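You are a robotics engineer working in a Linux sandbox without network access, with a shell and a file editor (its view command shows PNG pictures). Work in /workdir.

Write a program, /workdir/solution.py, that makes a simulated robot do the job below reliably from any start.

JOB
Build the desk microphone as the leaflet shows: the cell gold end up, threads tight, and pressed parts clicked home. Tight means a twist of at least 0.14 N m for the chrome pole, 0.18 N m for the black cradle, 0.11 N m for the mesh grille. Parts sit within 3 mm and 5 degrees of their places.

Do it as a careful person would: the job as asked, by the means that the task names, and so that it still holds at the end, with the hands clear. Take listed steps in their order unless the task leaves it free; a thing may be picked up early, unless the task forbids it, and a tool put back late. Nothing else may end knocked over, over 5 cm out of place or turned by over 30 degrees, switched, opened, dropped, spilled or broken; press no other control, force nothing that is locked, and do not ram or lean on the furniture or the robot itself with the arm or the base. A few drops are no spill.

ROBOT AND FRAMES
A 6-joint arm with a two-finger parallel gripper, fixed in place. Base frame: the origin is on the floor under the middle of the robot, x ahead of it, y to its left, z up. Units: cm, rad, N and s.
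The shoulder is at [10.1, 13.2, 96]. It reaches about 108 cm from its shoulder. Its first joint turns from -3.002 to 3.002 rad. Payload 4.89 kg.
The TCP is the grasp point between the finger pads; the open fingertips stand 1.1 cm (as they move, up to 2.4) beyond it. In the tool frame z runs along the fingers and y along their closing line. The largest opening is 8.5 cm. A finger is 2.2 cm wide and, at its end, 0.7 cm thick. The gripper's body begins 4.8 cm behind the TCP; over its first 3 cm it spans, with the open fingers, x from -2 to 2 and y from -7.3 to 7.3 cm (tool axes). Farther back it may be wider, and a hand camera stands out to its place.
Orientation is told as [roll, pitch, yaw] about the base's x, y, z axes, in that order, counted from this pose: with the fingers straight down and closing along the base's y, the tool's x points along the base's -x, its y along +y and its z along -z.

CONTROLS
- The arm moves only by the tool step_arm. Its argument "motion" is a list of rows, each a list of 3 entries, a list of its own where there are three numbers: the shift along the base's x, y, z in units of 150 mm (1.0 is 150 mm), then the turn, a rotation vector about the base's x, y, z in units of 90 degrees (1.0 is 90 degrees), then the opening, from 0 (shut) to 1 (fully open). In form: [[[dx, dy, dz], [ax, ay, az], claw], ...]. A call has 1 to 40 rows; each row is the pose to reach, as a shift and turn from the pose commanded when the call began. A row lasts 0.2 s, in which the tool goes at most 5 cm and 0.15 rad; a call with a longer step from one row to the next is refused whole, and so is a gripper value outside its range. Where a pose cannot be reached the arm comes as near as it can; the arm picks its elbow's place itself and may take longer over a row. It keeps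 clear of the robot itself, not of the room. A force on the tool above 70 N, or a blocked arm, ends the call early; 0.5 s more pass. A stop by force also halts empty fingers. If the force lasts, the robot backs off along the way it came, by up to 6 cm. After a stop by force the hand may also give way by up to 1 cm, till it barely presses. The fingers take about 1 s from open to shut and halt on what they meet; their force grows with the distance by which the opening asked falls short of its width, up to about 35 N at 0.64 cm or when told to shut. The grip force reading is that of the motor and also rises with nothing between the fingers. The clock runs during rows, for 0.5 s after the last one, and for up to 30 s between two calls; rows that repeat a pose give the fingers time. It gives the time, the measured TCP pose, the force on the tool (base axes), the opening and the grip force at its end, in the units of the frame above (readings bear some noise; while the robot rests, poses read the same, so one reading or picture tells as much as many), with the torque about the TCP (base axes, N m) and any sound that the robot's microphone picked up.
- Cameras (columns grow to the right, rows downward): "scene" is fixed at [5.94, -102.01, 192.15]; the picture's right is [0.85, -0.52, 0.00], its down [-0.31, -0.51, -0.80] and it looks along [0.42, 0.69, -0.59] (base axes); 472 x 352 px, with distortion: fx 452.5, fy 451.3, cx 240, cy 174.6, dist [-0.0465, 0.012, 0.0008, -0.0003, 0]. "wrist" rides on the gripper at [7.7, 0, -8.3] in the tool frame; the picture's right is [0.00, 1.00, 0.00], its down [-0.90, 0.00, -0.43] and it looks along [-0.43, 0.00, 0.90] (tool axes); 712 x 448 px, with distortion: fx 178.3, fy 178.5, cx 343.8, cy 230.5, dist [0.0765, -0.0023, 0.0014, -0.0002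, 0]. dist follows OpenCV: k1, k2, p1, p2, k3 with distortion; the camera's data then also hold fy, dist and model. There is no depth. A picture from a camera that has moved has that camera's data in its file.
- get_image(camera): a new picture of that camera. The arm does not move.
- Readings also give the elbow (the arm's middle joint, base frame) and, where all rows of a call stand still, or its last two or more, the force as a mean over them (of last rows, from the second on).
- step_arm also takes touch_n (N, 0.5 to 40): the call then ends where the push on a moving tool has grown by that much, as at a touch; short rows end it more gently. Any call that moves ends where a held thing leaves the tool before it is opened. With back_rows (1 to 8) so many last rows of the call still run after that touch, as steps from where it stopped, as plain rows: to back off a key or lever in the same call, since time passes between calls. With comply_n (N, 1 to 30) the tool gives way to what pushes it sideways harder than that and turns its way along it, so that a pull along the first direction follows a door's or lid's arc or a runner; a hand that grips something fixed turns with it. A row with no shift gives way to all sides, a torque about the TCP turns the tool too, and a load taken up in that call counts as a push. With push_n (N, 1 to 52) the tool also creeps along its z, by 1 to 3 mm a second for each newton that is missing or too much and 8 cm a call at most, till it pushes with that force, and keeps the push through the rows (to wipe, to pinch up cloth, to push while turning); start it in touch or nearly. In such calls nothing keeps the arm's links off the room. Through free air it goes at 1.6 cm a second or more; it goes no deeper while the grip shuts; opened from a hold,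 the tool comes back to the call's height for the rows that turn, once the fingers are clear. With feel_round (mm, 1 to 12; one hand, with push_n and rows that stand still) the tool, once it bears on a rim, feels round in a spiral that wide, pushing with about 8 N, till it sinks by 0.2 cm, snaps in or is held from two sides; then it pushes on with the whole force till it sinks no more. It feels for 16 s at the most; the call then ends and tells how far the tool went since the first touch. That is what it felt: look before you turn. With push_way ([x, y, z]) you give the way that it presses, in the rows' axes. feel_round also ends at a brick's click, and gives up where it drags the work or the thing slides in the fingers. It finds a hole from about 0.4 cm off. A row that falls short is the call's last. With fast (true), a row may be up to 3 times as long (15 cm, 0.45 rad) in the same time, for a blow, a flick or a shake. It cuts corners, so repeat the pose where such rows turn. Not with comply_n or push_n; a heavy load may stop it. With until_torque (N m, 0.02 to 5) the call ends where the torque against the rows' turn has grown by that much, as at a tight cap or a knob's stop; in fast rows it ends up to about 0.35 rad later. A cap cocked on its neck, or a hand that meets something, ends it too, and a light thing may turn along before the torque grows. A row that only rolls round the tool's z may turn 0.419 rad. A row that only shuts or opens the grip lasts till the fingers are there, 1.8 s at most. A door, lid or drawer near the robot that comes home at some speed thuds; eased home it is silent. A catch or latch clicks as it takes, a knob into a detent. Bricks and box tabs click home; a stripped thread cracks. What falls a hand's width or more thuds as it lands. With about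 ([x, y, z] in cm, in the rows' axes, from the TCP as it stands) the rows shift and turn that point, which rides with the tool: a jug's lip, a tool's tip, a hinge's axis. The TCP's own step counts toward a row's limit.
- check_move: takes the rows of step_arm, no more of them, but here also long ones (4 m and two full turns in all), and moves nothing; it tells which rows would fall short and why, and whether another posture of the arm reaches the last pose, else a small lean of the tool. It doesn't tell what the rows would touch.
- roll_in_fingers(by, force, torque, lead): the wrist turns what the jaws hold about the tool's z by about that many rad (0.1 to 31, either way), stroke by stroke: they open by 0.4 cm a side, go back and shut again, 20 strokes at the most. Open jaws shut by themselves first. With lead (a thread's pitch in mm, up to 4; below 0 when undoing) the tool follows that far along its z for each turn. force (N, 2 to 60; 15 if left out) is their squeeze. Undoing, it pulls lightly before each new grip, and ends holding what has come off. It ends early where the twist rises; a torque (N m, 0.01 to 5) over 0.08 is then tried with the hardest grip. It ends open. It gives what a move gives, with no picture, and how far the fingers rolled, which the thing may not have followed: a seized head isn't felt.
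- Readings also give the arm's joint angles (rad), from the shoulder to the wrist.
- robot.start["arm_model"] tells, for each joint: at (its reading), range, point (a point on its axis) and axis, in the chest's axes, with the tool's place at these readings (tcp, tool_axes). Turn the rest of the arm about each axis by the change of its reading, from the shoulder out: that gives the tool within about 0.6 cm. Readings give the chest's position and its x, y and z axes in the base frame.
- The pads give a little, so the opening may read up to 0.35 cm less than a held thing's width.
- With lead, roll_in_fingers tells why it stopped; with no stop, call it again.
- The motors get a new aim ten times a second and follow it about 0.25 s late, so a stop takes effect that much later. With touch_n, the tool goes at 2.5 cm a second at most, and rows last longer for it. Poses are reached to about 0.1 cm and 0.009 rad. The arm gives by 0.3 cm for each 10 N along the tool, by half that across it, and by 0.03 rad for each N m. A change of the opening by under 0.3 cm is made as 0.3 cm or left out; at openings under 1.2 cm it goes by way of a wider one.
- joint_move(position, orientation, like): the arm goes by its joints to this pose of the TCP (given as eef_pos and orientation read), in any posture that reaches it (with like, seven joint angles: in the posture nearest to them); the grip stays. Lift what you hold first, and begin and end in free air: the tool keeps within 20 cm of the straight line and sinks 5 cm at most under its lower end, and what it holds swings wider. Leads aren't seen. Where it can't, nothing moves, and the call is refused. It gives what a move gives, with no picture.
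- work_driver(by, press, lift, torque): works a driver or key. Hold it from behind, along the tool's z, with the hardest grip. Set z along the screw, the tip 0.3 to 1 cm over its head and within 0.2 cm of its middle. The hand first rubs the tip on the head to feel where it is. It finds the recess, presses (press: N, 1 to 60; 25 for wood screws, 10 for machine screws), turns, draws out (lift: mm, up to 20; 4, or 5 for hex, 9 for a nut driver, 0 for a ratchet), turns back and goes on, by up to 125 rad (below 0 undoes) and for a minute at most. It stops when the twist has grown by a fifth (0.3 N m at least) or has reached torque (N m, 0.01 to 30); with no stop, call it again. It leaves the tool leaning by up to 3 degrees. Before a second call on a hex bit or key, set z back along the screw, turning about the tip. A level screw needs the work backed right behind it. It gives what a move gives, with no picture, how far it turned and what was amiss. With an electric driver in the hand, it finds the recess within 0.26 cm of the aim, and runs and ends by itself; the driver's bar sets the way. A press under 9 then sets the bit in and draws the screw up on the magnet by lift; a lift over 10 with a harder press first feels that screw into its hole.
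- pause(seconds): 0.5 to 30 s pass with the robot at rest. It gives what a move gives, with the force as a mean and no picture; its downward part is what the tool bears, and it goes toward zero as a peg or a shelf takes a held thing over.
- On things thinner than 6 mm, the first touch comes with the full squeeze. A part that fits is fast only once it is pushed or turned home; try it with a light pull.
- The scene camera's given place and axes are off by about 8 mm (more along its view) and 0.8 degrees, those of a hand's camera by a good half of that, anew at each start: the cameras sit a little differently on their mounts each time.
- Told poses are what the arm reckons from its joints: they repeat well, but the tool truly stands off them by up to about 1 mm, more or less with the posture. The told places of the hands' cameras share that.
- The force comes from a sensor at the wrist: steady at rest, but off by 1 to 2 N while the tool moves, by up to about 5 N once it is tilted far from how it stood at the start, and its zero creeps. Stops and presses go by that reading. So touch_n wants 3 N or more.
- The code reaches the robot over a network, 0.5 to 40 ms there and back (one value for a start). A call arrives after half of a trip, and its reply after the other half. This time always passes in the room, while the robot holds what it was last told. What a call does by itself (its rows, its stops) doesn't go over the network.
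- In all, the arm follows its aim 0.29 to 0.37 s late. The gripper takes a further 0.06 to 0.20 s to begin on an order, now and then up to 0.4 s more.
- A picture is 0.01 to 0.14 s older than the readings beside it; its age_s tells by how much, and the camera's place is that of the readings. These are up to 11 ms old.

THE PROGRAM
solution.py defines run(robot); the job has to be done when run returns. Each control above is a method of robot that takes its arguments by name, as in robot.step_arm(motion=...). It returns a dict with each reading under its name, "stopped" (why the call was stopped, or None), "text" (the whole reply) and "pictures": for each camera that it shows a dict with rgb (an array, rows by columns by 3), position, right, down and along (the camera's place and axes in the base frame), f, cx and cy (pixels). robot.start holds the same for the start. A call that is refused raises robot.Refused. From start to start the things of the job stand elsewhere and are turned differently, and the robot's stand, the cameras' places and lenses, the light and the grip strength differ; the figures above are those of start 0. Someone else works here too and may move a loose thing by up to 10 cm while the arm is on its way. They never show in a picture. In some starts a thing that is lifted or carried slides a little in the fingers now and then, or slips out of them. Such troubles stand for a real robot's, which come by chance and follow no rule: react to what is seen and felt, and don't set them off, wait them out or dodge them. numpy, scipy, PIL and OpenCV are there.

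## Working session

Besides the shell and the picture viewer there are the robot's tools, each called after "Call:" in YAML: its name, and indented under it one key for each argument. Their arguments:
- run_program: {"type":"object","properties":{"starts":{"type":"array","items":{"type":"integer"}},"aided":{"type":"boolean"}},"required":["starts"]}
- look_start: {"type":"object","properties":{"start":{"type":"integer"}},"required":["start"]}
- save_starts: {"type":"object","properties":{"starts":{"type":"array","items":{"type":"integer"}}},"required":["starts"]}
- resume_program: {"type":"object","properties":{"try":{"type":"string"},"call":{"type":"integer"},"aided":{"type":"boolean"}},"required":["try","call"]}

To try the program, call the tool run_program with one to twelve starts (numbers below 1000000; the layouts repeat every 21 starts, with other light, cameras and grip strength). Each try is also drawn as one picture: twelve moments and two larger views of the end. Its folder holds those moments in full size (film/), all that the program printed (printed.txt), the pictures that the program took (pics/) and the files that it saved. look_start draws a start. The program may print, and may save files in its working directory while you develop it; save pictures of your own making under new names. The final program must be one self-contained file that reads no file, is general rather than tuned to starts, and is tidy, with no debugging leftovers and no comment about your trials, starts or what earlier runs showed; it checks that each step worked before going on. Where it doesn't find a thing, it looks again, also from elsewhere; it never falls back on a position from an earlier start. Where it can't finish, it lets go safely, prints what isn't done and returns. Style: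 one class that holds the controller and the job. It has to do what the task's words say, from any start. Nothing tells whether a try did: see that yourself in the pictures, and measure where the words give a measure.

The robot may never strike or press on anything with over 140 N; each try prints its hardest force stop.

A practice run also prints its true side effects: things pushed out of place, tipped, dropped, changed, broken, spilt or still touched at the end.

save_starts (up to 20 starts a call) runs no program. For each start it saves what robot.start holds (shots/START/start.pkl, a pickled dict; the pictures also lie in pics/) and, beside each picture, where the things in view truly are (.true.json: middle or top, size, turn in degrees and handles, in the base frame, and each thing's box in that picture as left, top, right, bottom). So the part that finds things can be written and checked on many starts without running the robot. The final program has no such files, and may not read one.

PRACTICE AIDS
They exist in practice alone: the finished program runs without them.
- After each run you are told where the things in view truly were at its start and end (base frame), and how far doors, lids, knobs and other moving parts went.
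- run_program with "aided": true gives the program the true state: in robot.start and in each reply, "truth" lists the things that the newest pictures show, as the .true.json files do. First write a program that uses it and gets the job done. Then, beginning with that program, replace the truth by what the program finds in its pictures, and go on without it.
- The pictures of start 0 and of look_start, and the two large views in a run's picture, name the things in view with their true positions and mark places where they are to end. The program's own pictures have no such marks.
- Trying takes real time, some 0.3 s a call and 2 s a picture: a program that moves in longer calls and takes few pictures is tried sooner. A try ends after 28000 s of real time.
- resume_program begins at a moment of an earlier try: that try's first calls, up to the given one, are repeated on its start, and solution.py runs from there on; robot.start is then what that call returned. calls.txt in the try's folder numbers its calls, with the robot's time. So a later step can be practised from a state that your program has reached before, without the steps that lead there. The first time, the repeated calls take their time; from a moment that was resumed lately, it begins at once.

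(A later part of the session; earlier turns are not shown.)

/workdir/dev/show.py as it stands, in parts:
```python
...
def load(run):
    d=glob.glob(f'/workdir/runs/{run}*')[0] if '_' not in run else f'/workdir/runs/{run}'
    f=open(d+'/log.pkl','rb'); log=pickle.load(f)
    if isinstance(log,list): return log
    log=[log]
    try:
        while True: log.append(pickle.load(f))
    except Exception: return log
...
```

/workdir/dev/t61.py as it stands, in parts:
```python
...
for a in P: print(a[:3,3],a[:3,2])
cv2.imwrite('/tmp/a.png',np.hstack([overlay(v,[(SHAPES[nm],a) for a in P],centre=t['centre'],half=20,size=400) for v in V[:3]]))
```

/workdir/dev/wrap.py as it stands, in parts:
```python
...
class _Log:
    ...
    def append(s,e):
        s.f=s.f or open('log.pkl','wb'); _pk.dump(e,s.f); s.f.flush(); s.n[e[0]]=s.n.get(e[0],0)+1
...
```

```bash
cd /workdir; sed -n 371,720p src/f_job.py
```

```text
            seen = [marks(view, body, at, screens, 200, self.rng) for view in views]
            colours, lines = np.sum([agreement(one, at, 1.5) for one in seen], 0)
            return colours / sum(one.area.sum() + 1 for one in seen) + 8 * lines / sum(one.span.sum() + 1 for one in seen)

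        base = max(base @ spins(90), key=score)
        views += self.study(carry(base, SOCKET + 2.5 * Z[None])[0], 7)
        found = fit(views, body, base, on_top(0, .02), screens, 400)
        if not plain_to_see('base', found):
            raise Setback('the socket is not to be seen')
        self.put('base', found.at)
        self.leads.pop('base', None)

    # ------------------------------------------------------------ taking and setting down

    def approach(self, name, hold):
        """Brings the open hand before a part."""
        self.travel(clear_of(name, hold, self.things[name] @ hold), PARTS[name].width + GAPE)

    def close_on(self, name, hold):
        part, tool = PARTS[name], self.things[name] @ hold
        before = drawn_back(clear_of(name, hold, tool), -.5)
        self.settle(before)
        blocked = self.feel_towards(tool, .6) and length((tool - self.tool)[:3, 3]) > .35
        if not blocked:
            self.grip(0)
        if blocked or not -.7 < self.reply['opening'] - part.width < .25:
            self.grip(part.width + GAPE)
            self.glide(before)
            self.forget(name)
            raise Setback(f'the fingers have not got hold of the {name}')
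        self.things[name] = shifted(self.things[name], (self.tool - tool)[:3, 3] @ tool[:3, 1] * tool[:3, 1])
        self.held, self.hold, self.gripped = name, np.linalg.inv(self.things[name]) @ self.tool, self.reply['opening']

    def let_go(self):
        name, self.held = self.held, None
        self.grip(PARTS[name].width + GAPE)
        self.glide(clear_of(name, self.hold, self.tool))

    def take(self, name, at, holds):
        """Picks a part up with the last of the grasps, which leaves it at the given pose; those before only centre it."""
        self.approach(name, np.linalg.inv(self.things[name]) @ at @ holds[0])
        self.confirm(name)
        self.things[name] = at
        for hold, following in zip(holds, holds[1:]):
            self.close_on(name, hold)
            self.let_go()
            self.approach(name, following)
        self.close_on(name, holds[-1])
        self.glide(shifted(self.tool, LIFT * Z))

    def set_down(self, goal, height=LIFT):
        """Carries the held part over a goal, lowers it till it bears and lets go."""
        name, tool = self.held, goal @ self.hold
        self.travel(first_in_reach(shifted(tool, np.outer(np.arange(height, 1, -.5), Z))))
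        self.feel_towards(shifted(tool, -Z), 2)
        if name == 'shield' and self.tool[2, 3] > tool[2, 3] + .5:
            self.feel_round()
        self.things[name], self.offered = goal, False
        self.let_go()

    def whim(self, count):
        """Random numbers that vary the plans, more so after each setback."""
        return .25 * self.setbacks * self.rng.random(count)

    def free_spots(self, name):
        """Spots for setting a part down, the roomiest and nearest first, with what each costs."""
        at, depth, width, _ = self.top
        spots = spots_on(at, depth - 5, width - 6, 2)
        spots = spots[length((spots - SHOULDER)[:, :2]) < 88]
        gaps = distance(self.obstacles(name), spots[:, None] + np.outer([.5, 4, 9], Z)).min(1) - SHAPES[name].radius
        costs = .5 * np.maximum(6 - gaps, 0) + .03 * length(spots - self.things[name][:3, 3]) + 6 * self.peril(spots + 6 * Z)
        best = [k for k in np.argsort(costs) if gaps[k] > 1.5]
        return spots[best], costs[best]

    def plan_standing(self, name, solids):
        """The transfer that stands a part where it can be taken as its place on the base demands, or None."""
        at = self.things[name]
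        if name == 'shield':
            goals = np.array([stand for stand in self.stands if self.plan_shield(stand)]).reshape(-1, 1, 4, 4)
            return plan_transfer(name, at, SHIELD_PITCHES, goals, np.zeros(len(goals)), solids, self.whim)
        spots, costs = self.free_spots(name)
        gaps = np.array([plan_centring(name, pose(spot), self.obstacles(name))[1] for spot in spots[:200]])
        costs = costs[:200] + 3 * np.maximum(1 - gaps, 0)
        keep = [k for k in np.argsort(costs) if gaps[k] > 1.5 * MARGIN][:20]
        return plan_transfer(name, at, (0, 12, 24, 35, 45, 55, 65, 80), pose(spots[keep])[:, None] @ spins(16), costs[keep], solids, self.whim)

    def plan_laying(self, name, solids):
        """The transfer that lays a part down so that it can be stood up next, or None."""
        body, (spots, costs) = SHAPES[name], self.free_spots(name)
        goals, costs = (pose(spots[:120])[:, None] @ rests(name, 12)[1]).reshape(-1, 4, 4), np.repeat(costs[:120], 12)
        raising = grasp(name, 50 * DEGREE, np.mean(PARTS[name].stretch), -.5)
        keep = np.flatnonzero((room_to_handle(name, goals, raising, solids) > 1.3) & (gap(body, goals, solids) > 1.2)
                              & (self.peril(carry(goals, np.outer([0, body.height], Z))).max(1) < .3))[:80]
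        return plan_transfer(name, self.things[name], (45, 60, 75, 83, 90, 97, 105, 120, 135, 150),
                             goals[keep, None] @ spins(2 if name == 'shield' else 48), costs[keep], solids, self.whim)

    def shift(self, name):
        """Stands a part up, or gets it a step nearer to that. After setbacks the fingers may brush what is next to it."""
        solids = shrunk(self.obstacles(name), np.clip(.15 * (self.setbacks - 1), 0, .45))
        plan = self.plan_standing(name, solids) or name != 'ring' and self.plan_laying(name, solids)
        if not plan:
            raise Setback(f'the {name} cannot be got at')
        at, hold, goal = plan
        self.take(name, at, [hold])
        self.set_down(goal)

    def fetch(self, name):
        """Takes a round part from above, centred, and gives its place on the base. It is first stood up where that is needed."""
        for _ in range(4):
            self.inspect(name)
            holds, space = plan_centring(name, self.things[name], self.obstacles(name))
            if space > MARGIN:
                self.take(name, self.things[name], holds)
                places = self.sweep(name, self.hold)
                nearest = np.argmin(length(rotation_between(self.things[name], self.things['base'] @ places)))
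                return places[0 if PARTS[name].fixing == 'screw' else nearest]
            self.shift(name)
        raise Setback(f'the {name} cannot be stood up')

    def plan_shield(self, at):
        sockets = self.things['base'] @ seat('shield') @ spins(2)
        return plan_transfer('shield', at, SHIELD_PITCHES, sockets[None], np.zeros(1), self.obstacles('shield'), self.whim)

    def fetch_shield(self):
        """Takes the shield by its sleeve and gives its place on the base. If no grasp suits the socket, it is first stood in the block anew."""
        self.find_socket()
        for _ in range(4):
            if upright(self.things['shield']):
                self.things['shield'] = self.measure_shield(.3)
                self.stands = self.stands or list(self.things['shield'] @ spins(8))
            else:
                self.inspect('shield')
            plan = self.plan_shield(self.things['shield'])
            if plan:
                at, hold, goal = plan
                self.take('shield', at, [hold])
                return np.linalg.inv(self.things['base']) @ goal
            self.shift('shield')
        raise Setback('the shield cannot be stood up')

    # ------------------------------------------------------------ fitting

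    def rise(self):
        """How far the held part is above its seat, or if it has slid, how far it would be."""
        return (self.tool @ np.linalg.inv(self.hold))[2, 3] - TABLE - PARTS[self.held].seat

    def over_seat(self):
        """Whether the held part has been brought over its place."""
        off = self.tool @ np.linalg.inv(self.hold) - self.things['base'] @ seat(self.held)
        return bool(self.offered and length(off[:2, 3]) < 2)

    def overlap(self, name):
        """How far a part goes over or into what bears it."""
        return (SHAPES['socket'] if name == 'shield' else stack(self.built)).height - PARTS[name].seat

    def sweep(self, name, hold):
        """A part's places on the base over the longest clear turn of the hand that holds it, in the screwing sense."""
        roll = joints_for(self.things['base'] @ seat(name) @ hold)[5]
        places = seat(name) @ pose(0 * Z, about(Z, roll - np.arange(-2.8, 2.81, .07)))
        clear = room(self.things['base'] @ places @ hold, PARTS[name].width + GAPE, self.obstacles(name, 'base', *self.built)) > .8
        places = max(np.split(places[clear], np.flatnonzero(np.diff(np.flatnonzero(clear)) > 1) + 1), key=len)
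        if len(places) < (12 if PARTS[name].fixing == 'screw' else 1):
            raise Setback('there is no room round the base')
        return places

    def feel_round(self):
        self.move([self.tool], push_n=8, feel_round=4, push_way=DOWN)
        self.ease()

    def screw(self, name, angle):
        """Turns the part between the fingers on by up to an angle, and tells whether its thread has come to a stop."""
        return any(self.move(poses, 2, push_n=6, until_torque=PARTS[name].tight) for poses in self.rolled(angle, .07))

    def snug(self, name, zero):
        """Nudges the part on from its stop, and tells whether the twist on it shows it to be tight."""
        twists = []
        while len(twists) < 6 and max(twists, default=0) < PARTS[name].tight + .12:
            self.move([self.tool @ pose(0 * Z, about(Z, .04))])
            twists.append(self.reply['wrist_torque'][2] - zero)
        return max(twists) > PARTS[name].tight + .03

    def engage(self, name, stroke):
        """Tells whether the held part, which bears on something, is in. Where its height leaves a doubt, it is tried."""
        part = PARTS[name]
        if part.fixing == 'screw':
            self.screw(name, stroke)
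            self.ease()
        if self.rise() < part.loose + .17 and name != 'shield':
            return True
        if part.fixing == 'screw':
            fast = self.feel_towards(shifted(self.tool, .8 * Z), force=4.5)
            self.ease()
            return fast
        if part.fixing == 'press':
            self.press(27)
            return self.clicked
        return self.rise() < self.overlap(name) - .5

    def offer(self, name):
        """Fetches a part and leaves it in its place on the base, where it still has to be fixed."""
        place, over = self.fetch_shield() if name == 'shield' else self.fetch(name), self.overlap(name)
        seated, slack = self.things['base'] @ place @ self.hold, PARTS[name].stretch[1] - PARTS[name].tip
        stroke = .035 * len(self.sweep(name, self.hold)) if PARTS[name].fixing == 'screw' else 0
        self.offered, self.clicked = True, False
        self.travel(first_in_reach(shifted(seated, np.outer(over + np.arange(slack + .7, .6, -.2), Z))))
        self.confirm('base')
        if not self.feel_towards(shifted(seated, (over + .6) * Z), .3):
            self.settle(shifted(seated, (over + .6) * Z))
            if not self.feel_towards(shifted(seated, -.7 * Z), over + 1.3):
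                raise Setback(f'the {name} does not come to bear')
        if not self.engage(name, stroke):
            self.feel_round()
            if not self.engage(name, stroke):
                raise Setback(f'the {name} does not go in')
        self.things[name] = self.things['base'] @ place
        self.let_go()

    def tighten(self, name):
        """Screws a part home stroke by stroke."""
        part, hold = PARTS[name], grasp(name, 0, PARTS[name].tip + PARTS[name].loose / 2, 0)
        places = self.things['base'] @ self.sweep(name, hold)
        stroke, self.things[name] = .07 * (len(places) - 3), places[0]
        self.approach(name, hold)
        self.close_on(name, hold)
        self.held, first, zero = None, joints_for(self.tool)[5], self.reply['wrist_torque'][2]
        for _ in range(int(6 * 2 * np.pi / stroke) + 1):
            tight = self.screw(name, stroke) and self.snug(name, zero)
            self.grip(part.width + GAPE)
            if tight:
                return self.glide(clear_of(name, hold, self.tool))
            for poses in self.rolled(first - joints_for(self.tool)[5], .35):
                self.move(poses, 2)
            self.settle(places[0] @ hold)
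            zero = self.reply['wrist_torque'][2]
            self.grip(0)
        raise Setback(f'the {name} does not get tight')

    def gauge(self, name, force=0):
        """Feels with the fingertips how far a part's top is above where it belongs, after a push if a force is given."""
        part, base = PARTS[name], self.things['base']
        height = part.seat + SHAPES[name].height + fingertip(part.probe)
        tools = pose(base[:3, 3] + height * Z, hand_axes(0)) @ spins(24)
        tool = tools[np.argmax(np.minimum(room(tools, OPEN, self.obstacles(name, 'base', *self.built)), 2)
                               - .1 * abs(joints_for(tools)[:, 5] - joints_for(self.tool)[5]))]
        above = first_in_reach(shifted(tool, np.outer(np.arange(min(self.overlap(name), 2.5) + .8, .5, -.2), Z)))
        self.travel(above)
        self.grip(part.probe)
        touched = self.feel_towards(shifted(tool, -.6 * Z), 2)
        if touched and force and self.tool[2, 3] - tool[2, 3] < part.loose + .25:
            self.press(force)
        rise = self.tool[2, 3] - tool[2, 3] if touched else -np.inf
        self.glide(above)
        return rise

    def fix(self, name):
        """Tightens or presses a part that has been offered, and makes sure that it is home."""
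        part = PARTS[name]
        self.things[name] = self.things['base'] @ seat(name)
        self.examine(name)
        rise = self.gauge(name, 36 * (part.fixing == 'press' and not self.clicked))
        if rise < -.45:
            self.offered = False
            self.forget(name)
            raise Setback(f'the {name} is not on the base')
        if rise > part.loose + .25:
            self.things[name] = shifted(self.things['base'] @ seat(name), rise * Z)
            self.shift(name)
            raise Setback(f'the {name} was not in its place')
        if part.fixing == 'screw':
            self.tighten(name)
            self.examine(name)
            rise = self.gauge(name)
        if abs(rise) > .25 + .2 * (part.fixing == 'lay') or part.fixing == 'press' and not self.clicked:
            raise Setback(f'the {name} is not home')

    def back_off(self):
        """Puts back what is held, or lets go of it where it is fast, and draws the open hand clear."""
        name = self.held
        if name:
            at, on_base = self.tool @ np.linalg.inv(self.hold), self.over_seat()
            lift = self.overlap(name) + SLIDE + 1 - self.rise() if on_base else LIFT
            if self.feel_towards(first_in_reach(shifted(self.tool, np.outer(np.linspace(max(lift, .5), .5, 12), Z))), .3, 5) and on_base:
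                self.things[name] = at
                self.let_go()
            else:
                self.set_down(self.things[name], LIFT + SLIDE)
        elif self.opening < self.reply['opening'] - .3:
            self.grip(min(self.reply['opening'] + GAPE, OPEN))
        tools = drawn_back(self.tool, np.arange(0, 10, .5))
        clear = np.argmax(distance(self.obstacles(), carry(tools, jaw_space(self.opening))).min(-1) > 0)
        if clear:
            self.feel_towards(tools[clear], .3, 8)

    def assemble(self, name):
        if self.setbacks or not self.built:
            self.back_off()
            self.survey(name)
            if name == 'shield' or not self.offered:
                self.examine(name)
            if 'base' in self.leads:
                self.find_socket()
        if name == 'shield':
            if not self.clicked:
                self.offer(name)
            self.measure_shield(.1)
        else:
            if not self.offered:
                self.offer(name)
            self.fix(name)
        self.built.append(name)
        self.put('base', self.things['base'])

    def retire(self):
        """Puts down what is held and takes the hand away from the work."""
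        for _ in range(3):
            try:
                self.back_off()
                bearing = heading(self.tool[:3, 3] - SHOULDER)
                return self.travel(pose(SHOULDER + about(Z, bearing) @ [55, 0, 22], hand_axes(bearing)))
            except TROUBLES as setback:
                print(f'while retiring: {setback}')

    def build(self):
        for name in PARTS:
            self.offered, self.clicked, self.setbacks, self.vacant = False, False, 0, []
            while name not in self.built and self.setbacks < ATTEMPTS:
                try:
                    self.assemble(name)
                except TROUBLES as setback:
                    self.setbacks += 1
                    print(f'{name}: {setback}')
            if name not in self.built:
                break
        self.retire()
        missing = [name for name in PARTS if name not in self.built]
        print(f'Not done: {", ".join(missing)}.' if missing else 'The microphone is built.')


def run(robot):
    MicrophoneBuilder(robot).build()
```

```bash
cd /workdir; ls runs/036_start130; cat runs/036_start130/printed.txt | cut -c1-220 | tail -60; cat dev/inject.py; cat dev/sb.py
```

```text
calls.txt
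film
film.png
log.pkl
pics
printed.txt
solution.py
pole: the pole has slipped
ring: the ring has slipped
shield: the shield has slipped
shield: the shield does not go in
The microphone is built.
pics 167 cpu 273 MB 364


# ===== practice only: lets go of carried parts now and then to exercise the recovery =====
_P={'pole':.3,'ring':.3,'cradle':.3,'barrel':.3,'cell':.3,'capsule':.3,'grille':.3,'shield':1}
class _Inj:
    def __init__(s,r):
        s.r=r; s.start=r.start; s.Refused=r.Refused
        s.rng=np.random.default_rng(int(r.start['pictures']['wrist']['rgb'].sum())); s.left={n:(s.rng.integers(2,26 if n=='shield' else 34) if s.rng.random()<p else 1e9) for n,p in _P.items()}
    def __getattr__(s,n): return getattr(s.r,n)
    def step_arm(s,motion,**kw):
        b=_B[0]; n=b.held
        if n and not kw and len(motion)>1:
            s.left[n]-=len(motion)-3
            if s.left[n]<0:
                k=max(1,len(motion)-3+s.left[n]); s.left[n]=1e9
                s.r.step_arm(motion=motion[:k]); w=(PARTS[n].width+.8)/OPEN
                s.r.step_arm(motion=[[[0,0,0],[0,0,0],w]]); s.r.step_arm(motion=[[[0,0,0],[0,0,0],w]]*2)
                o=s.r.step_arm(motion=[[[0,0,0],[0,0,0],0]]); o['stopped']='the held thing left the tool'; o['text']+=' left the tool (injected)'
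                return o
        return s.r.step_arm(motion=motion,**kw)
def EXPERIMENT(robot): _run(_Inj(robot))
"""sb.py RUN [before after]: the calls round each setback"""
import subprocess,sys,re
out=subprocess.run(['python','show.py',sys.argv[1]],capture_output=True,text=True).stdout.split('\n')
a,b=(int(sys.argv[2]),int(sys.argv[3])) if len(sys.argv)>2 else (8,2)
pat=sys.argv[4] if len(sys.argv)>4 else '.'
for i,l in enumerate(out):
    if 'SETBACK' in l and re.search(pat,l):
        for m in out[max(i-a,0):i+b+1]: print(re.sub(r'(\.\d\d)\d+',r'\1',m)[:215])
        print()
```

```bash
cd /workdir/dev; cat show.py; cat wrap.py; python show.py 036_start130 2>&1 | wc -l
```

```text
"""show.py RUN [regex on the stack] : condensed log"""
from dv import *
import re,os
def load(run):
    d=glob.glob(f'/workdir/runs/{run}*')[0] if '_' not in run else f'/workdir/runs/{run}'
    f=open(d+'/log.pkl','rb'); log=pickle.load(f)
    if isinstance(log,list): return log
    log=[log]
    try:
        while True: log.append(pickle.load(f))
    except Exception: return log
def truth_of(o): return {NAMES[t['name']]:t for t in o.get('truth',[]) if t['name'] in NAMES}
KNOWN=('time_s','eef_pos','orientation','contact_force','wrist_torque','opening','grip_force','joint','elbow','chest','mean force','taken')
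def extra(o):
    t=' | '.join(l for l in o['text'].split('\n') if not l.startswith(KNOWN))
    return t.replace("the force on the tool changed by as much as was asked; the commanded pose now lies on the row's line, as far along as the tool got",'touch').replace('stopped in row','row').replace('; the commanded pose is now the measured one','')
if __name__=='__main__':
    log=load(sys.argv[1]); pat=sys.argv[2] if len(sys.argv)>2 else '.'; T={}; k=0
    for i,(n,kw,o,w,st) in enumerate(log):
        lab='/'.join(w).replace('assemble','')
        if n in('get_image','step_arm'): k+=1
        if n=='get_image': T=truth_of(o)
        if not re.search(pat,lab+' '+n): continue
        if n=='step_arm':
            opt=' '.join(f'{a}={b}' for a,b in kw.items() if a not in('motion','push_way'))
            print(k,lab[-42:],len(kw['motion']),opt,'t%.0f'%o['time_s'],np.array(o['eef_pos']),'q6 %.2f'%o['joint angles'][-1],'F',o['contact_force'],'Tz',o['wrist_torque'][2],'w',o['opening'],extra(o))
        elif n=='fit':
            nm=kw['name']; b=SHAPES['base' if nm=='stack' else nm]; t=T.get('base' if nm=='stack' else nm)
            e=10*(middle(b,o['at'])-t['centre']) if t else None
            print(k,lab[-42:],'FIT',nm,'moved',np.round(10*(middle(b,o['at'])-middle(b,kw['guess'])),1),'%.1fdeg'%(length(rotation_between(kw['guess'],o['at'])[0])/DEGREE),'err',None if e is None else np.round(e,1),'tilt',t and t['tilt'],'col %.2f lin %.2f area %.0f'%(o['colour'],o['lines'],o['area']))
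        elif n=='setback': print(k,lab,'SETBACK',o['text'])
def views_of(log,pat,mount=None):
    """(index, view, truth, state) of the pictures whose label matches"""
    out=[]; last=None; k=0; leaf=[l[4]['things']['leaflet'] for l in log if l[4] and 'leaflet' in l[4].get('things',{})][-1]; inv=np.linalg.inv(leaf)
    for n,kw,o,w,st in log:
        if n in('get_image','step_arm'): k+=1
        if n in('step_arm','start'): last=o
        if n=='get_image' and re.search(pat,'/'.join(w)):
            v=rawview(o['pictures']['wrist'],np.zeros(6)); v.at=v.told@(st['mount'] if mount is None else mount); v.tool=tool_of(last); v.opening=last['opening']; mask_hand(v,.15)
            develop(v,lambda p:(lambda q:(q[:,0]>-29)&(q[:,0]<-10)&(np.abs(q[:,1])<45))(carry(inv,p))); v.k=k; v.truth=truth_of(o); v.st=st; v.label='/'.join(w); out.append(v)
    return out


# ================= DEV WRAPPER =================
import pickle as _pk, sys as _sys, time as _tm, traceback as _tb
class _Log:
    f=None; n={}
    def append(s,e):
        s.f=s.f or open('log.pkl','wb'); _pk.dump(e,s.f); s.f.flush(); s.n[e[0]]=s.n.get(e[0],0)+1
_LOG=_Log(); _B=[None]
def _where():
    f=_sys._getframe(2); out=[]
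    while f:
        if f.f_locals.get('self') is _B[0] and f.f_code is not assemble.__code__ and f.f_code.co_name not in('move','follow','<genexpr>','<listcomp>','<lambda>','build'):
            n=f.f_locals.get('name'); out.append(f.f_code.co_name+('(%s)'%n if f.f_code.co_name=='assemble' else ''))
        f=f.f_back
    return out[::-1]
def _state():
    b=_B[0]; return dict(things=dict(b.things),held=b.held,hold=b.hold,built=list(b.built),mount=b.mount,cpu=_tm.process_time(),wall=_tm.time()) if b and hasattr(b,'held') else {}
class _Rec:
    def __init__(s,r): s.r=r; s.start=r.start; s.Refused=r.Refused; _LOG.append(('start',{},r.start,[],{}))
    def __getattr__(s,n):
        f=getattr(s.r,n)
        def g(**kw):
            w=_where(); st=_state(); o=f(**kw); _LOG.append((n,kw,o,w,st)); return o
        return g
_fit=fit
def fit(views,body,at,*a,**k):
    r=_fit(views,body,at,*a,**k); c=_sys._getframe(1).f_code.co_name
    if c not in('search','<genexpr>','calibrated'):
        _LOG.append(('fit',dict(name=next((n for n,b in SHAPES.items() if b is body),'stack'),guess=at,views=len(views)),vars(r),_where(),_state()))
    return r
_SB=Setback.__init__
def _sb(self,*a): _SB(self,*a); _LOG.append(('setback',{},dict(text=str(a)),_where(),_state()))
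Setback.__init__=_sb
_init=MicrophoneBuilder.__init__
def _i(self,r): _B[0]=self; _init(self,r)
MicrophoneBuilder.__init__=_i
_run=run
def run(robot):
    t=_tm.time()
    try: (globals().get('EXPERIMENT') or _run)(_Rec(robot))
    except Exception: print(''.join(_tb.format_exc().splitlines(True)[-7:]))
    finally:
        import resource; print('pics',_LOG.n.get('get_image'),'cpu %.0f MB %d'%(_tm.process_time(),resource.getrusage(0).ru_maxrss//1024))
_asm=MicrophoneBuilder.assemble
def assemble(self,name):
    try: _asm(self,name)
    except (ValueError,LookupError): print(''.join(_tb.format_exc().splitlines(True)[-5:])); raise
MicrophoneBuilder.assemble=assemble
975
```

View /workdir/runs/036_start130/film.png

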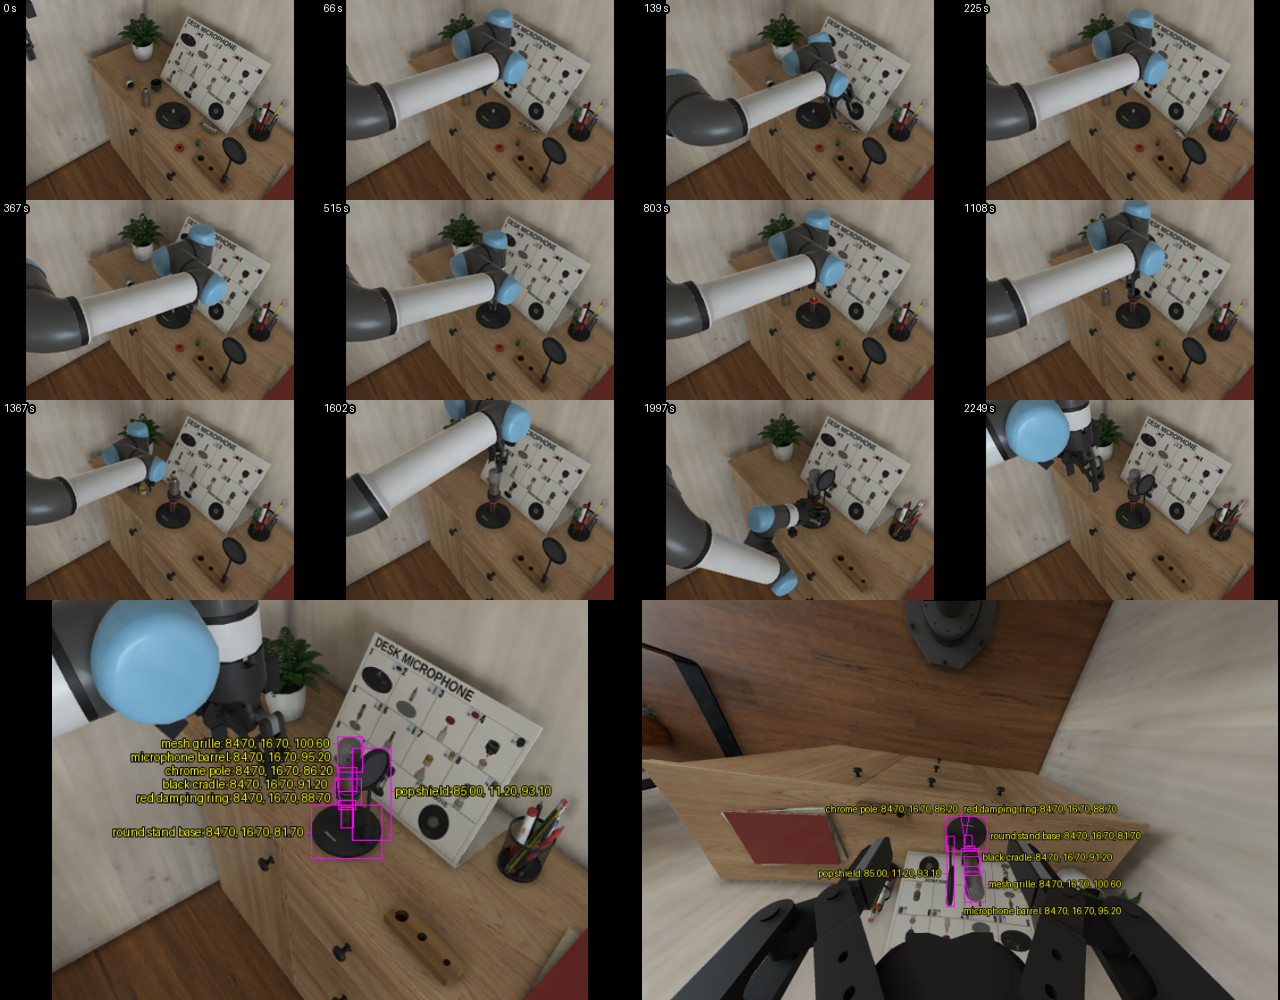

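```bash
cd /workdir/dev; python show.py 036_start130 "shield" 2>&1 | sed -E 's/(\.[0-9][0-9])[0-9]+/\1/g' | cut -c1-200 | grep -v "FIT \(base\|leaflet\|fern\|books\|block\)" | head -120
```

```text
675 ffer/fetch_shield/find_socket/study/travel 23  t1748 [ 79.88  11.27 107.94] q6 -0.60 F [-0.4, -0.4, -0.2] Tz -0.01 w 5.99 
676 ffer/fetch_shield/find_socket/study/travel 22  t1752 [86.91  8.51 94.43] q6 -2.13 F [-1.9, -0.6, -0.5] Tz -0.12 w 5.99 
678 ffer/fetch_shield/find_socket/study/travel 23  t1758 [ 78.16  15.37 106.39] q6 -0.33 F [0.2, -0.2, 0.1] Tz -0.07 w 5.99 
679 ffer/fetch_shield/find_socket/study/travel 11  t1761 [76.29 16.73 94.39] q6 0.05 F [0.3, -0.6, 0.0] Tz -0.04 w 5.99 
681 ffer/fetch_shield/find_socket/study/travel 22  t1766 [84.78 25.13 94.44] q6 1.94 F [1.1, -0.3, 1.3] Tz -0.13 w 5.99 
683 ffer/fetch_shield/find_socket/study/travel 23  t1776 [ 78.81  16.05 103.59] q6 0.15 F [0.1, -0.1, 1.0] Tz -0.01 w 5.99 
684 ffer/fetch_shield/find_socket/study/travel 23  t1781 [ 81.11   7.32 106.36] q6 -2.41 F [-1.3, -0.6, -0.7] Tz -0.06 w 5.99 
685 ffer/fetch_shield/find_socket/study/travel 11  t1784 [87.06  7.78 88.27] q6 -2.39 F [-1.6, 0.0, -0.9] Tz -0.06 w 5.99 
687 ffer/fetch_shield/find_socket/study/travel 16  t1788 [83.15  7.87 88.3 ] q6 -1.24 F [-1.2, -0.3, -0.6] Tz -0.08 w 5.99 
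689 ffer/fetch_shield/find_socket/study/travel 10  t1791 [81.25 10.23 88.34] q6 -0.31 F [0.3, 0.3, -0.2] Tz -0.11 w 5.99 
690 (shield)/offer/fetch_shield/find_socket FIT socket moved [0. 0. 0.] 1.0deg err None tilt None col 2.95 lin 0.31 area 2499
691 tch_shield/measure_shield/look_down/travel 23  t1797 [ 76.82 -15.66 108.44] q6 -1.51 F [0.2, 0.0, 0.7] Tz -0.03 w 8.48 
692 tch_shield/measure_shield/look_down/travel 4  t1798 [ 78.89 -16.06 107.49] q6 -1.50 F [-0.2, -0.3, 0.7] Tz -0.03 w 8.48 
694 tch_shield/measure_shield/look_down/travel 23  t1804 [ 78.85 -16.09 107.51] q6 0.91 F [0.1, -0.2, 0.6] Tz -0.04 w 8.48 
695 tch_shield/measure_shield/look_down/travel 9  t1806 [ 78.8  -16.19 107.49] q6 1.64 F [0.4, -0.1, 0.9] Tz -0.04 w 8.48 
696 d)/offer/fetch_shield/measure_shield/refit FIT shield moved [-0.3 -0.2  0. ] 0.1deg err [-0.   0.7  0.5] tilt 0 col 2.63 lin 0.56 area 3704
697 d)/offer/fetch_shield/take/approach/travel 23  t1824 [ 68.14 -11.41  91.44] q6 0.73 F [0.8, -0.6, 0.5] Tz -0.14 w 3.28 
698 d)/offer/fetch_shield/take/approach/travel 7  t1826 [ 77.03 -13.07  89.39] q6 0.73 F [0.7, -0.7, 0.4] Tz -0.11 w 3.28 
699 eld)/offer/fetch_shield/take/confirm/refit FIT shield moved [ 0.7 -1.6  0. ] 0.7deg err [ 0.7 -0.8  0.5] tilt 0 col 0.88 lin 0.55 area 1665
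699 eld)/offer/fetch_shield/take/confirm/refit FIT shield moved [  6.6 -11.6   0. ] 1.9deg err [  6.6 -10.8   0.5] tilt 0 col 0.83 lin 0.62 area 1611
700 er/fetch_shield/take/close_on/settle/glide 4  t1828 [ 77.3  -13.38  88.92] q6 0.72 F [1.3, -0.3, 0.5] Tz -0.16 w 3.28 
701 er/fetch_shield/take/close_on/settle/glide 4  t1830 [ 77.24 -13.34  88.97] q6 0.73 F [1.4, -0.5, 0.9] Tz -0.17 w 3.28 
702 er/fetch_shield/take/close_on/feel_towards 16 touch_n=4 t1833 [ 78.44 -15.51  85.82] q6 0.70 F [0.8, -0.8, 1.3] Tz -0.11 w 3.28 
703 eld)/offer/fetch_shield/take/close_on/grip 1  t1835 [ 78.44 -15.51  85.83] q6 0.70 F [1.0, -0.7, 1.2] Tz -0.13 w 1.57 
704 (shield)/offer/fetch_shield/take/glide 6  t1837 [ 78.44 -15.5   88.82] q6 0.70 F [0.9, -0.3, 0.7] Tz -0.16 w 1.57 
705 (shield)/offer/travel 9  t1840 [81.85 -0.41 91.1 ] q6 -0.05 F [0.6, -0.6, 0.3] Tz -0.05 w 1.57 
706 (shield)/offer/travel 1  t1841 [81.85 -0.42 91.11] q6 -0.05 F [0.2, -0.4, 0.6] Tz -0.06 w 2.44 
707 (shield)/offer/travel 2  t1842 [81.85 -0.42 91.11] q6 -0.05 F [0.5, -0.5, 0.7] Tz -0.06 w 2.44 
708 (shield)/offer/travel 1  t1843 [81.85 -0.42 91.11] q6 -0.05 F [0.3, -0.5, 0.5] Tz -0.05 w 0.0 
708 (shield)/offer/travel SETBACK ('the shield has slipped',)
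709 (shield)/survey/tour/travel 23  t1849 [ 68.13  24.54 107.66] q6 0.19 F [0.0, -1.0, -0.5] Tz 0.0 w 8.51 
711 (shield)/survey/tour/travel 21  t1854 [ 78.34  46.05 112.08] q6 0.62 F [0.2, 0.1, 0.5] Tz -0.07 w 8.51 
713 (shield)/survey/tour/travel 12  t1858 [ 76.86  41.05 109.77] q6 1.60 F [-0.5, -0.2, 0.4] Tz -0.03 w 8.51 
715 (shield)/survey/tour/travel 13  t1861 [ 77.12  35.85 108.19] q6 0.30 F [0.4, -0.1, 0.7] Tz -0.03 w 8.51 
717 (shield)/survey/tour/travel 9  t1864 [ 82.33  23.33 112.04] q6 0.15 F [0.4, -0.8, 0.2] Tz -0.03 w 8.51 
719 (shield)/survey/tour/travel 12  t1867 [ 86.22   3.37 109.82] q6 -0.11 F [0.1, -0.1, 0.6] Tz -0.04 w 8.51 
721 (shield)/survey/tour/travel 9  t1869 [ 81.76  -8.05 112.09] q6 -0.46 F [0.2, 0.3, 0.0] Tz -0.08 w 8.51 
723 (shield)/survey/tour/travel 12  t1872 [ 82.98 -10.45 109.81] q6 -1.52 F [0.4, -0.1, 0.6] Tz -0.02 w 8.51 
724 (shield)/survey/take_stock/refit FIT pen pot moved [ 1.8 -0.1  0. ] 0.0deg err None tilt None col 0.26 lin 0.42 area 2053
724 (shield)/survey/take_stock/locate FIT shield moved [-0.6  0.2  0. ] 0.0deg err [0.  1.6 0.8] tilt 80 col 2.02 lin 0.55 area 3021
724 (shield)/survey/take_stock/locate FIT pen pot moved [0.1 0.1 0. ] 2.1deg err None tilt None col 0.12 lin 0.47 area 1838
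724 (shield)/survey/take_stock/refit FIT shield moved [-0.2 -0.4  0. ] 0.1deg err [-0.2  1.2  0.8] tilt 80 col 2.05 lin 0.56 area 3017
725 (shield)/examine/look_down/travel 15  t1896 [ 84.78  16.83 107.12] q6 -1.46 F [0.2, -0.7, 0.8] Tz -0.03 w 8.51 
727 (shield)/examine/look_down/travel 23  t1902 [ 84.85  16.79 107.13] q6 0.95 F [-0.5, -0.4, 0.6] Tz -0.03 w 8.51 
728 (shield)/examine/look_down/travel 9  t1904 [ 84.79  16.76 107.21] q6 1.68 F [-0.1, 0.0, 0.6] Tz -0.04 w 8.51 
730 ffer/fetch_shield/find_socket/study/travel 23  t1910 [ 79.8   11.38 109.29] q6 -0.57 F [-1.1, 0.1, -0.1] Tz -0.04 w 6.05 
731 ffer/fetch_shield/find_socket/study/travel 22  t1915 [86.85  8.4  94.35] q6 -2.13 F [-1.8, 0.0, -0.7] Tz -0.09 w 6.05 
733 ffer/fetch_shield/find_socket/study/travel 23  t1920 [ 78.06  15.28 106.41] q6 -0.33 F [0.0, -0.4, 0.0] Tz -0.06 w 6.05 
734 ffer/fetch_shield/find_socket/study/travel 11  t1923 [76.19 16.68 94.36] q6 0.05 F [-0.1, -0.1, 0.3] Tz -0.07 w 6.05 
736 ffer/fetch_shield/find_socket/study/travel 22  t1929 [84.75 25.1  94.37] q6 1.93 F [0.9, -1.0, 0.8] Tz -0.11 w 6.05 
738 ffer/fetch_shield/find_socket/study/travel 23  t1938 [ 78.78  16.04 103.5 ] q6 0.14 F [-0.4, -0.1, 0.6] Tz 0.0 w 6.05 
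739 ffer/fetch_shield/find_socket/study/travel 23  t1943 [ 80.92   7.24 106.42] q6 -2.40 F [-2.2, 0.1, -0.7] Tz -0.1 w 6.05 
740 ffer/fetch_shield/find_socket/study/travel 11  t1946 [86.84  7.73 88.3 ] q6 -2.40 F [-2.0, -0.5, 0.0] Tz -0.08 w 6.05 
742 ffer/fetch_shield/find_socket/study/travel 12  t1949 [82.92  7.85 88.23] q6 -1.24 F [-1.5, 0.0, -0.5] Tz -0.13 w 6.05 
744 ffer/fetch_shield/find_socket/study/travel 13  t1953 [80.98 11.17 88.32] q6 -0.02 F [0.0, -1.1, -0.7] Tz -0.01 w 6.05 
745 (shield)/offer/fetch_shield/find_socket FIT socket moved [0. 0. 0.] 0.5deg err None tilt None col 2.86 lin 0.31 area 2448
746 d)/offer/fetch_shield/inspect/study/travel 22  t1958 [90.45 -6.45 88.42] q6 -1.74 F [-1.7, -0.5, -0.8] Tz -0.12 w 6.05 
748 d)/offer/fetch_shield/inspect/study/travel 13  t1962 [87.66 -3.72 88.47] q6 -0.47 F [-0.4, -0.4, -0.4] Tz -0.05 w 6.05 
750 d)/offer/fetch_shield/inspect/study/travel 12  t1965 [88.72  0.16 88.46] q6 0.64 F [0.6, -1.0, 0.5] Tz -0.07 w 6.05 
751 hield)/offer/fetch_shield/inspect/make_out FIT shield moved [-1.  -1.6  0. ] 0.3deg err [-1.2 -0.4  0.8] tilt 80 col 2.14 lin 0.41 area 11483
751 hield)/offer/fetch_shield/inspect/make_out FIT shield moved [-0.5  0.   0. ] 0.2deg err [-1.2 -0.4  0.8] tilt 80 col 2.13 lin 0.41 area 11523
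751 hield)/offer/fetch_shield/inspect/make_out FIT shield moved [-3.2 -5.3  0. ] 5.3deg err [134.6 -38.7   0.8] tilt 80 col 1.83 lin 0.38 area 6566
751 hield)/offer/fetch_shield/inspect/make_out FIT shield moved [ 0.4  1.  -2.1] 1.0deg err [-0.9  0.6 -1.3] tilt 80 col 2.32 lin 0.55 area 10092
751 hield)/offer/fetch_shield/inspect/make_out FIT shield moved [ 0.6  1.6 -2. ] 36.0deg err [-0.7  1.2 -1.2] tilt 80 col 2.30 lin 0.51 area 10632
751 hield)/offer/fetch_shield/inspect/make_out FIT shield moved [ 0.3  0.5 -2.4] 35.9deg err [-0.9  0.1 -1.6] tilt 80 col 2.21 lin 0.51 area 9626
751 hield)/offer/fetch_shield/inspect/make_out FIT shield moved [ 0.4  1.  -2.2] 1.2deg err [-0.9  0.6 -1.4] tilt 80 col 2.32 lin 0.55 area 10117
751 hield)/offer/fetch_shield/inspect/make_out FIT shield moved [ 0.6  1.3 -1.7] 35.9deg err [-0.7  0.9 -1. ] tilt 80 col 2.27 lin 0.51 area 10389
751 hield)/offer/fetch_shield/inspect/make_out FIT shield moved [ 0.6  0.7 -2.4] 33.3deg err [-0.6  0.3 -1.6] tilt 80 col 2.27 lin 0.50 area 9811
751 hield)/offer/fetch_shield/inspect/make_out FIT shield moved [ 3.1  2.5 -3.5] 1.9deg err [137.7 -36.3  -2.7] tilt 80 col 2.08 lin 0.44 area 6572
751 hield)/offer/fetch_shield/inspect/make_out FIT shield moved [ 2.1  0.4 -2.4] 32.9deg err [136.7 -38.4  -1.6] tilt 80 col 2.02 lin 0.36 area 7087
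751 hield)/offer/fetch_shield/inspect/make_out FIT shield moved [ 5.7  5.1 -3.9] 28.7deg err [140.3 -33.7  -3.1] tilt 80 col 1.98 lin 0.31 area 5914
751 hield)/offer/fetch_shield/inspect/make_out FIT shield moved [-0.   0.1  0.1] 0.2deg err [-0.9  0.8 -1.2] tilt 80 col 2.28 lin 0.55 area 11314
751 hield)/offer/fetch_shield/inspect/make_out FIT shield moved [-0.1 -0.4 -0.1] 4.8deg err [-0.7  0.7 -1.3] tilt 80 col 2.31 lin 0.55 area 10618
751 hield)/offer/fetch_shield/inspect/make_out FIT shield moved [0.1 0.5 0.2] 4.3deg err [-0.9  0.7 -1.5] tilt 80 col 2.24 lin 0.55 area 10985
751 hield)/offer/fetch_shield/inspect/make_out FIT shield moved [0.  0.2 0.1] 0.4deg err [-0.8  0.8 -1.3] tilt 80 col 2.24 lin 0.55 area 11350
751 hield)/offer/fetch_shield/inspect/make_out FIT shield moved [-0.1 -0.2 -0.3] 4.8deg err [-0.8  0.7 -1.3] tilt 80 col 2.32 lin 0.55 area 10642
751 hield)/offer/fetch_shield/inspect/make_out FIT shield moved [-0.3  0.3  0.3] 6.9deg err [-1.   0.6 -1.3] tilt 80 col 2.27 lin 0.55 area 10984
751 hield)/offer/fetch_shield/inspect/make_out FIT shield moved [ 0.   1.5 -1.6] 1.9deg err [137.7 -34.8  -4.3] tilt 80 col 2.06 lin 0.43 area 6896
751 hield)/offer/fetch_shield/inspect/make_out FIT shield moved [ 1.8  5.4 -1.8] 7.9deg err [138.5 -33.   -3.4] tilt 80 col 2.09 lin 0.44 area 6938
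751 hield)/offer/fetch_shield/inspect/make_out FIT shield moved [-1.5  0.8 -0.2] 11.4deg err [138.7 -32.9  -3.3] tilt 80 col 2.13 lin 0.42 area 6582
752 d)/offer/fetch_shield/take/approach/travel 13  t1974 [85.69 -1.42 86.01] q6 0.04 F [-0.5, -0.2, 0.1] Tz 0.01 w 3.33 
753 eld)/offer/fetch_shield/take/confirm/refit FIT shield moved [-0.1  0.4  0. ] 0.0deg err [-1.   1.1 -1.2] tilt 80 col 2.82 lin 0.38 area 1773
753 eld)/offer/fetch_shield/take/confirm/refit FIT shield moved [-0.1  0.4  0. ] 0.0deg err [-1.   1.2 -1.2] tilt 80 col 2.82 lin 0.38 area 1773
754 er/fetch_shield/take/close_on/settle/glide 4  t1976 [85.62 -1.38 85.52] q6 0.04 F [-0.3, -0.3, 0.3] Tz 0.01 w 3.33 
755 er/fetch_shield/take/close_on/settle/glide 4  t1978 [85.62 -1.38 85.51] q6 0.04 F [-0.3, -0.7, 0.4] Tz 0.0 w 3.33 
756 er/fetch_shield/take/close_on/settle/glide 4  t1979 [85.55 -1.31 85.61] q6 0.04 F [-0.4, -0.6, 0.4] Tz -0.01 w 3.33 
757 er/fetch_shield/take/close_on/feel_towards 13 touch_n=4 t1982 [84.79 -1.21 83.23] q6 0.04 F [-0.2, -0.4, 1.0] Tz 0.01 w 3.33 
758 eld)/offer/fetch_shield/take/close_on/grip 1  t1984 [84.79 -1.21 83.23] q6 0.04 F [-0.2, -0.5, 0.7] Tz 0.0 w 1.6 
759 (shield)/offer/fetch_shield/take/glide 6  t1986 [84.74 -1.22 86.24] q6 0.04 F [-0.2, -0.5, -0.2] Tz -0.01 w 1.6 
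760 (shield)/offer/travel 23  t1991 [77.   10.29 93.95] q6 -0.06 F [-0.3, -0.8, -1.1] Tz -0.02 w 1.6 
761 (shield)/offer/travel 6  t1993 [82.95 11.11 90.84] q6 -0.05 F [-1.4, -0.3, -1.1] Tz -0.08 w 1.6 
763 (shield)/offer/feel_towards 11 touch_n=4 t1996 [82.94 11.13 88.49] q6 -0.06 F [-0.7, -1.1, -0.8] Tz 0.03 w 1.6 
764 (shield)/offer/settle/glide 4  t1998 [82.96 11.13 88.36] q6 -0.05 F [-0.6, -0.2, -1.4] Tz -0.08 w 1.6 
765 (shield)/offer/settle/glide 4  t1999 [82.98 11.15 88.46] q6 -0.05 F [-0.6, -0.9, -1.5] Tz 0.01 w 1.6 
766 (shield)/offer/settle/glide 4  t2000 [82.93 11.1  88.44] q6 -0.05 F [-0.7, -0.5, -1.6] Tz -0.04 w 1.6 
767 (shield)/offer/feel_towards 22 touch_n=4 t2003 [82.9  11.11 87.81] q6 -0.05 F [-0.2, -0.7, 0.2] Tz -0.01 w 1.6 row 8: touch
768 (shield)/offer/engage/press 39 touch_n=27 t2011 [83.03 11.06 86.61] q6 -0.05 F [3.0, -0.5, 22.5] Tz 0.01 w 1.6 
769 (shield)/offer/engage/press/ease 9 push_n=1.5 t2014 [82.96 11.08 86.66] q6 -0.05 F [-0.1, -0.5, 1.7] Tz -0.03 w 1.6 
770 (shield)/offer/feel_round 4 push_n=8 feel_round=4 t2031 [82.82 11.18 86.57] q6 -0.04 F [-2.6, 0.8, 7.2] Tz -0.01 w 1.57 the tool went since the first touch: [-0.11, 0.09, -0.09]
771 (shield)/offer/feel_round/ease 9 push_n=1.5 t2033 [82.94 11.15 86.58] q6 -0.04 F [-0.7, -0.8, 2.2] Tz 0.02 w 1.57 
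772 (shield)/offer/engage/press 39 touch_n=27 t2039 [83.09 11.17 86.25] q6 -0.04 F [-0.9, -0.2, 0.2] Tz -0.06 w 1.57 row 28: touch
773 (shield)/offer/engage/press/ease 9 push_n=1.5 t2042 [83.08 11.17 86.25] q6 -0.04 F [-1.2, -0.3, 2.0] Tz -0.05 w 1.57 
773 (shield)/offer SETBACK ('the shield does not go in',)
774 (shield)/back_off/feel_towards 18 touch_n=5 t2046 [83.09 11.2  92.16] q6 -0.04 F [-0.8, -1.0, -1.8] Tz 0.0 w 1.57 
775 (shield)/back_off/set_down/travel 23  t2052 [78.79 -1.13 95.18] q6 0.02 F [-0.8, 0.3, -0.5] Tz 0.01 w 1.57 
776 (shield)/back_off/set_down/travel 7  t2054 [84.81 -1.23 89.69] q6 0.03 F [-0.5, -0.6, -0.3] Tz -0.02 w 1.57 
777 (shield)/back_off/set_down/feel_towards 30 touch_n=4 t2059 [84.81 -1.2  83.04] q6 0.04 F [-0.4, -1.3, 1.0] Tz -0.04 w 1.57 row 24: touch
778 (shield)/back_off/set_down/let_go/grip 1  t2060 [84.81 -1.2  83.04] q6 0.04 F [-0.3, -0.7, 0.4] Tz -0.01 w 3.25 
779 (shield)/back_off/set_down/let_go/glide 5  t2062 [85.67 -1.46 85.86] q6 0.04 F [-0.8, -0.7, -0.1] Tz -0.04 w 3.25 
780 (shield)/survey/tour/travel 23  t2067 [ 68.17  12.82 105.3 ] q6 0.03 F [-0.2, -1.3, -0.5] Tz 0.0 w 8.51 
781 (shield)/survey/tour/travel 7  t2069 [ 65.07  15.45 107.65] q6 0.04 F [-0.3, -0.8, -0.4] Tz -0.05 w 8.51 
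783 (shield)/survey/tour/travel 19  t2074 [ 79.47  39.63 112.06] q6 0.54 F [-0.3, -0.2, 0.2] Tz -0.07 w 8.51 
785 (shield)/survey/tour/travel 12  t2077 [ 79.73  35.59 109.8 ] q6 1.51 F [0.4, -0.6, 0.5] Tz -0.04 w 8.51 
787 (shield)/survey/tour/travel 13  t2080 [ 80.08  30.13 108.16] q6 0.23 F [0.1, -0.4, 0.9] Tz -0.03 w 8.51 
789 (shield)/survey/tour/travel 10  t2083 [ 79.34  14.25 112.04] q6 0.02 F [0.2, -0.2, 0.6] Tz -0.06 w 8.51 
791 (shield)/survey/tour/travel 12  t2086 [ 83.33  -5.73 109.82] q6 -0.24 F [-0.2, 0.3, 0.7] Tz -0.04 w 8.51 
793 (shield)/survey/tour/travel 9  t2089 [ 79.06 -17.05 112.07] q6 -0.61 F [-0.4, -0.5, -0.1] Tz -0.06 w 8.51 
795 (shield)/survey/tour/travel 12  t2092 [ 80.12 -19.5  109.83] q6 -1.65 F [-0.3, 0.1, 0.4] Tz -0.03 w 8.51 
796 (shield)/survey/take_stock/refit FIT shield moved [ 8.  -0.1  0. ] 0.2deg err [-7.   2.  -1.2] tilt 80 col 1.45 lin 0.46 area 3083
796 (shield)/survey/take_stock/refit FIT shield moved [ 8.  -0.5  0. ] 0.3deg err [-7.1  1.6 -1.2] tilt 80 col 1.48 lin 0.46 area 3134
```

```bash
cd /workdir/dev; cat > t62.py <<'E'
from show import *
import sys
log=load(sys.argv[1]); want=[int(a) for a in sys.argv[2:]]; k=0; ims=[]
for n,kw,o,w,st in log:
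    if n in('get_image','step_arm'): k+=1
    if n=='get_image' and k in want:
        im=o['pictures']['wrist']['rgb'][:,:,::-1].copy(); cv2.putText(im,str(k),(5,25),0,.8,(0,255,255),2); ims.append(im)
while len(ims)%2: ims.append(0*ims[0])
cv2.imwrite('/tmp/a.png',np.vstack([np.hstack(ims[i:i+2]) for i in range(0,len(ims),2)]))
E
python t62.py 036_start130 693 696 722 724
```

```text
(no output)
```

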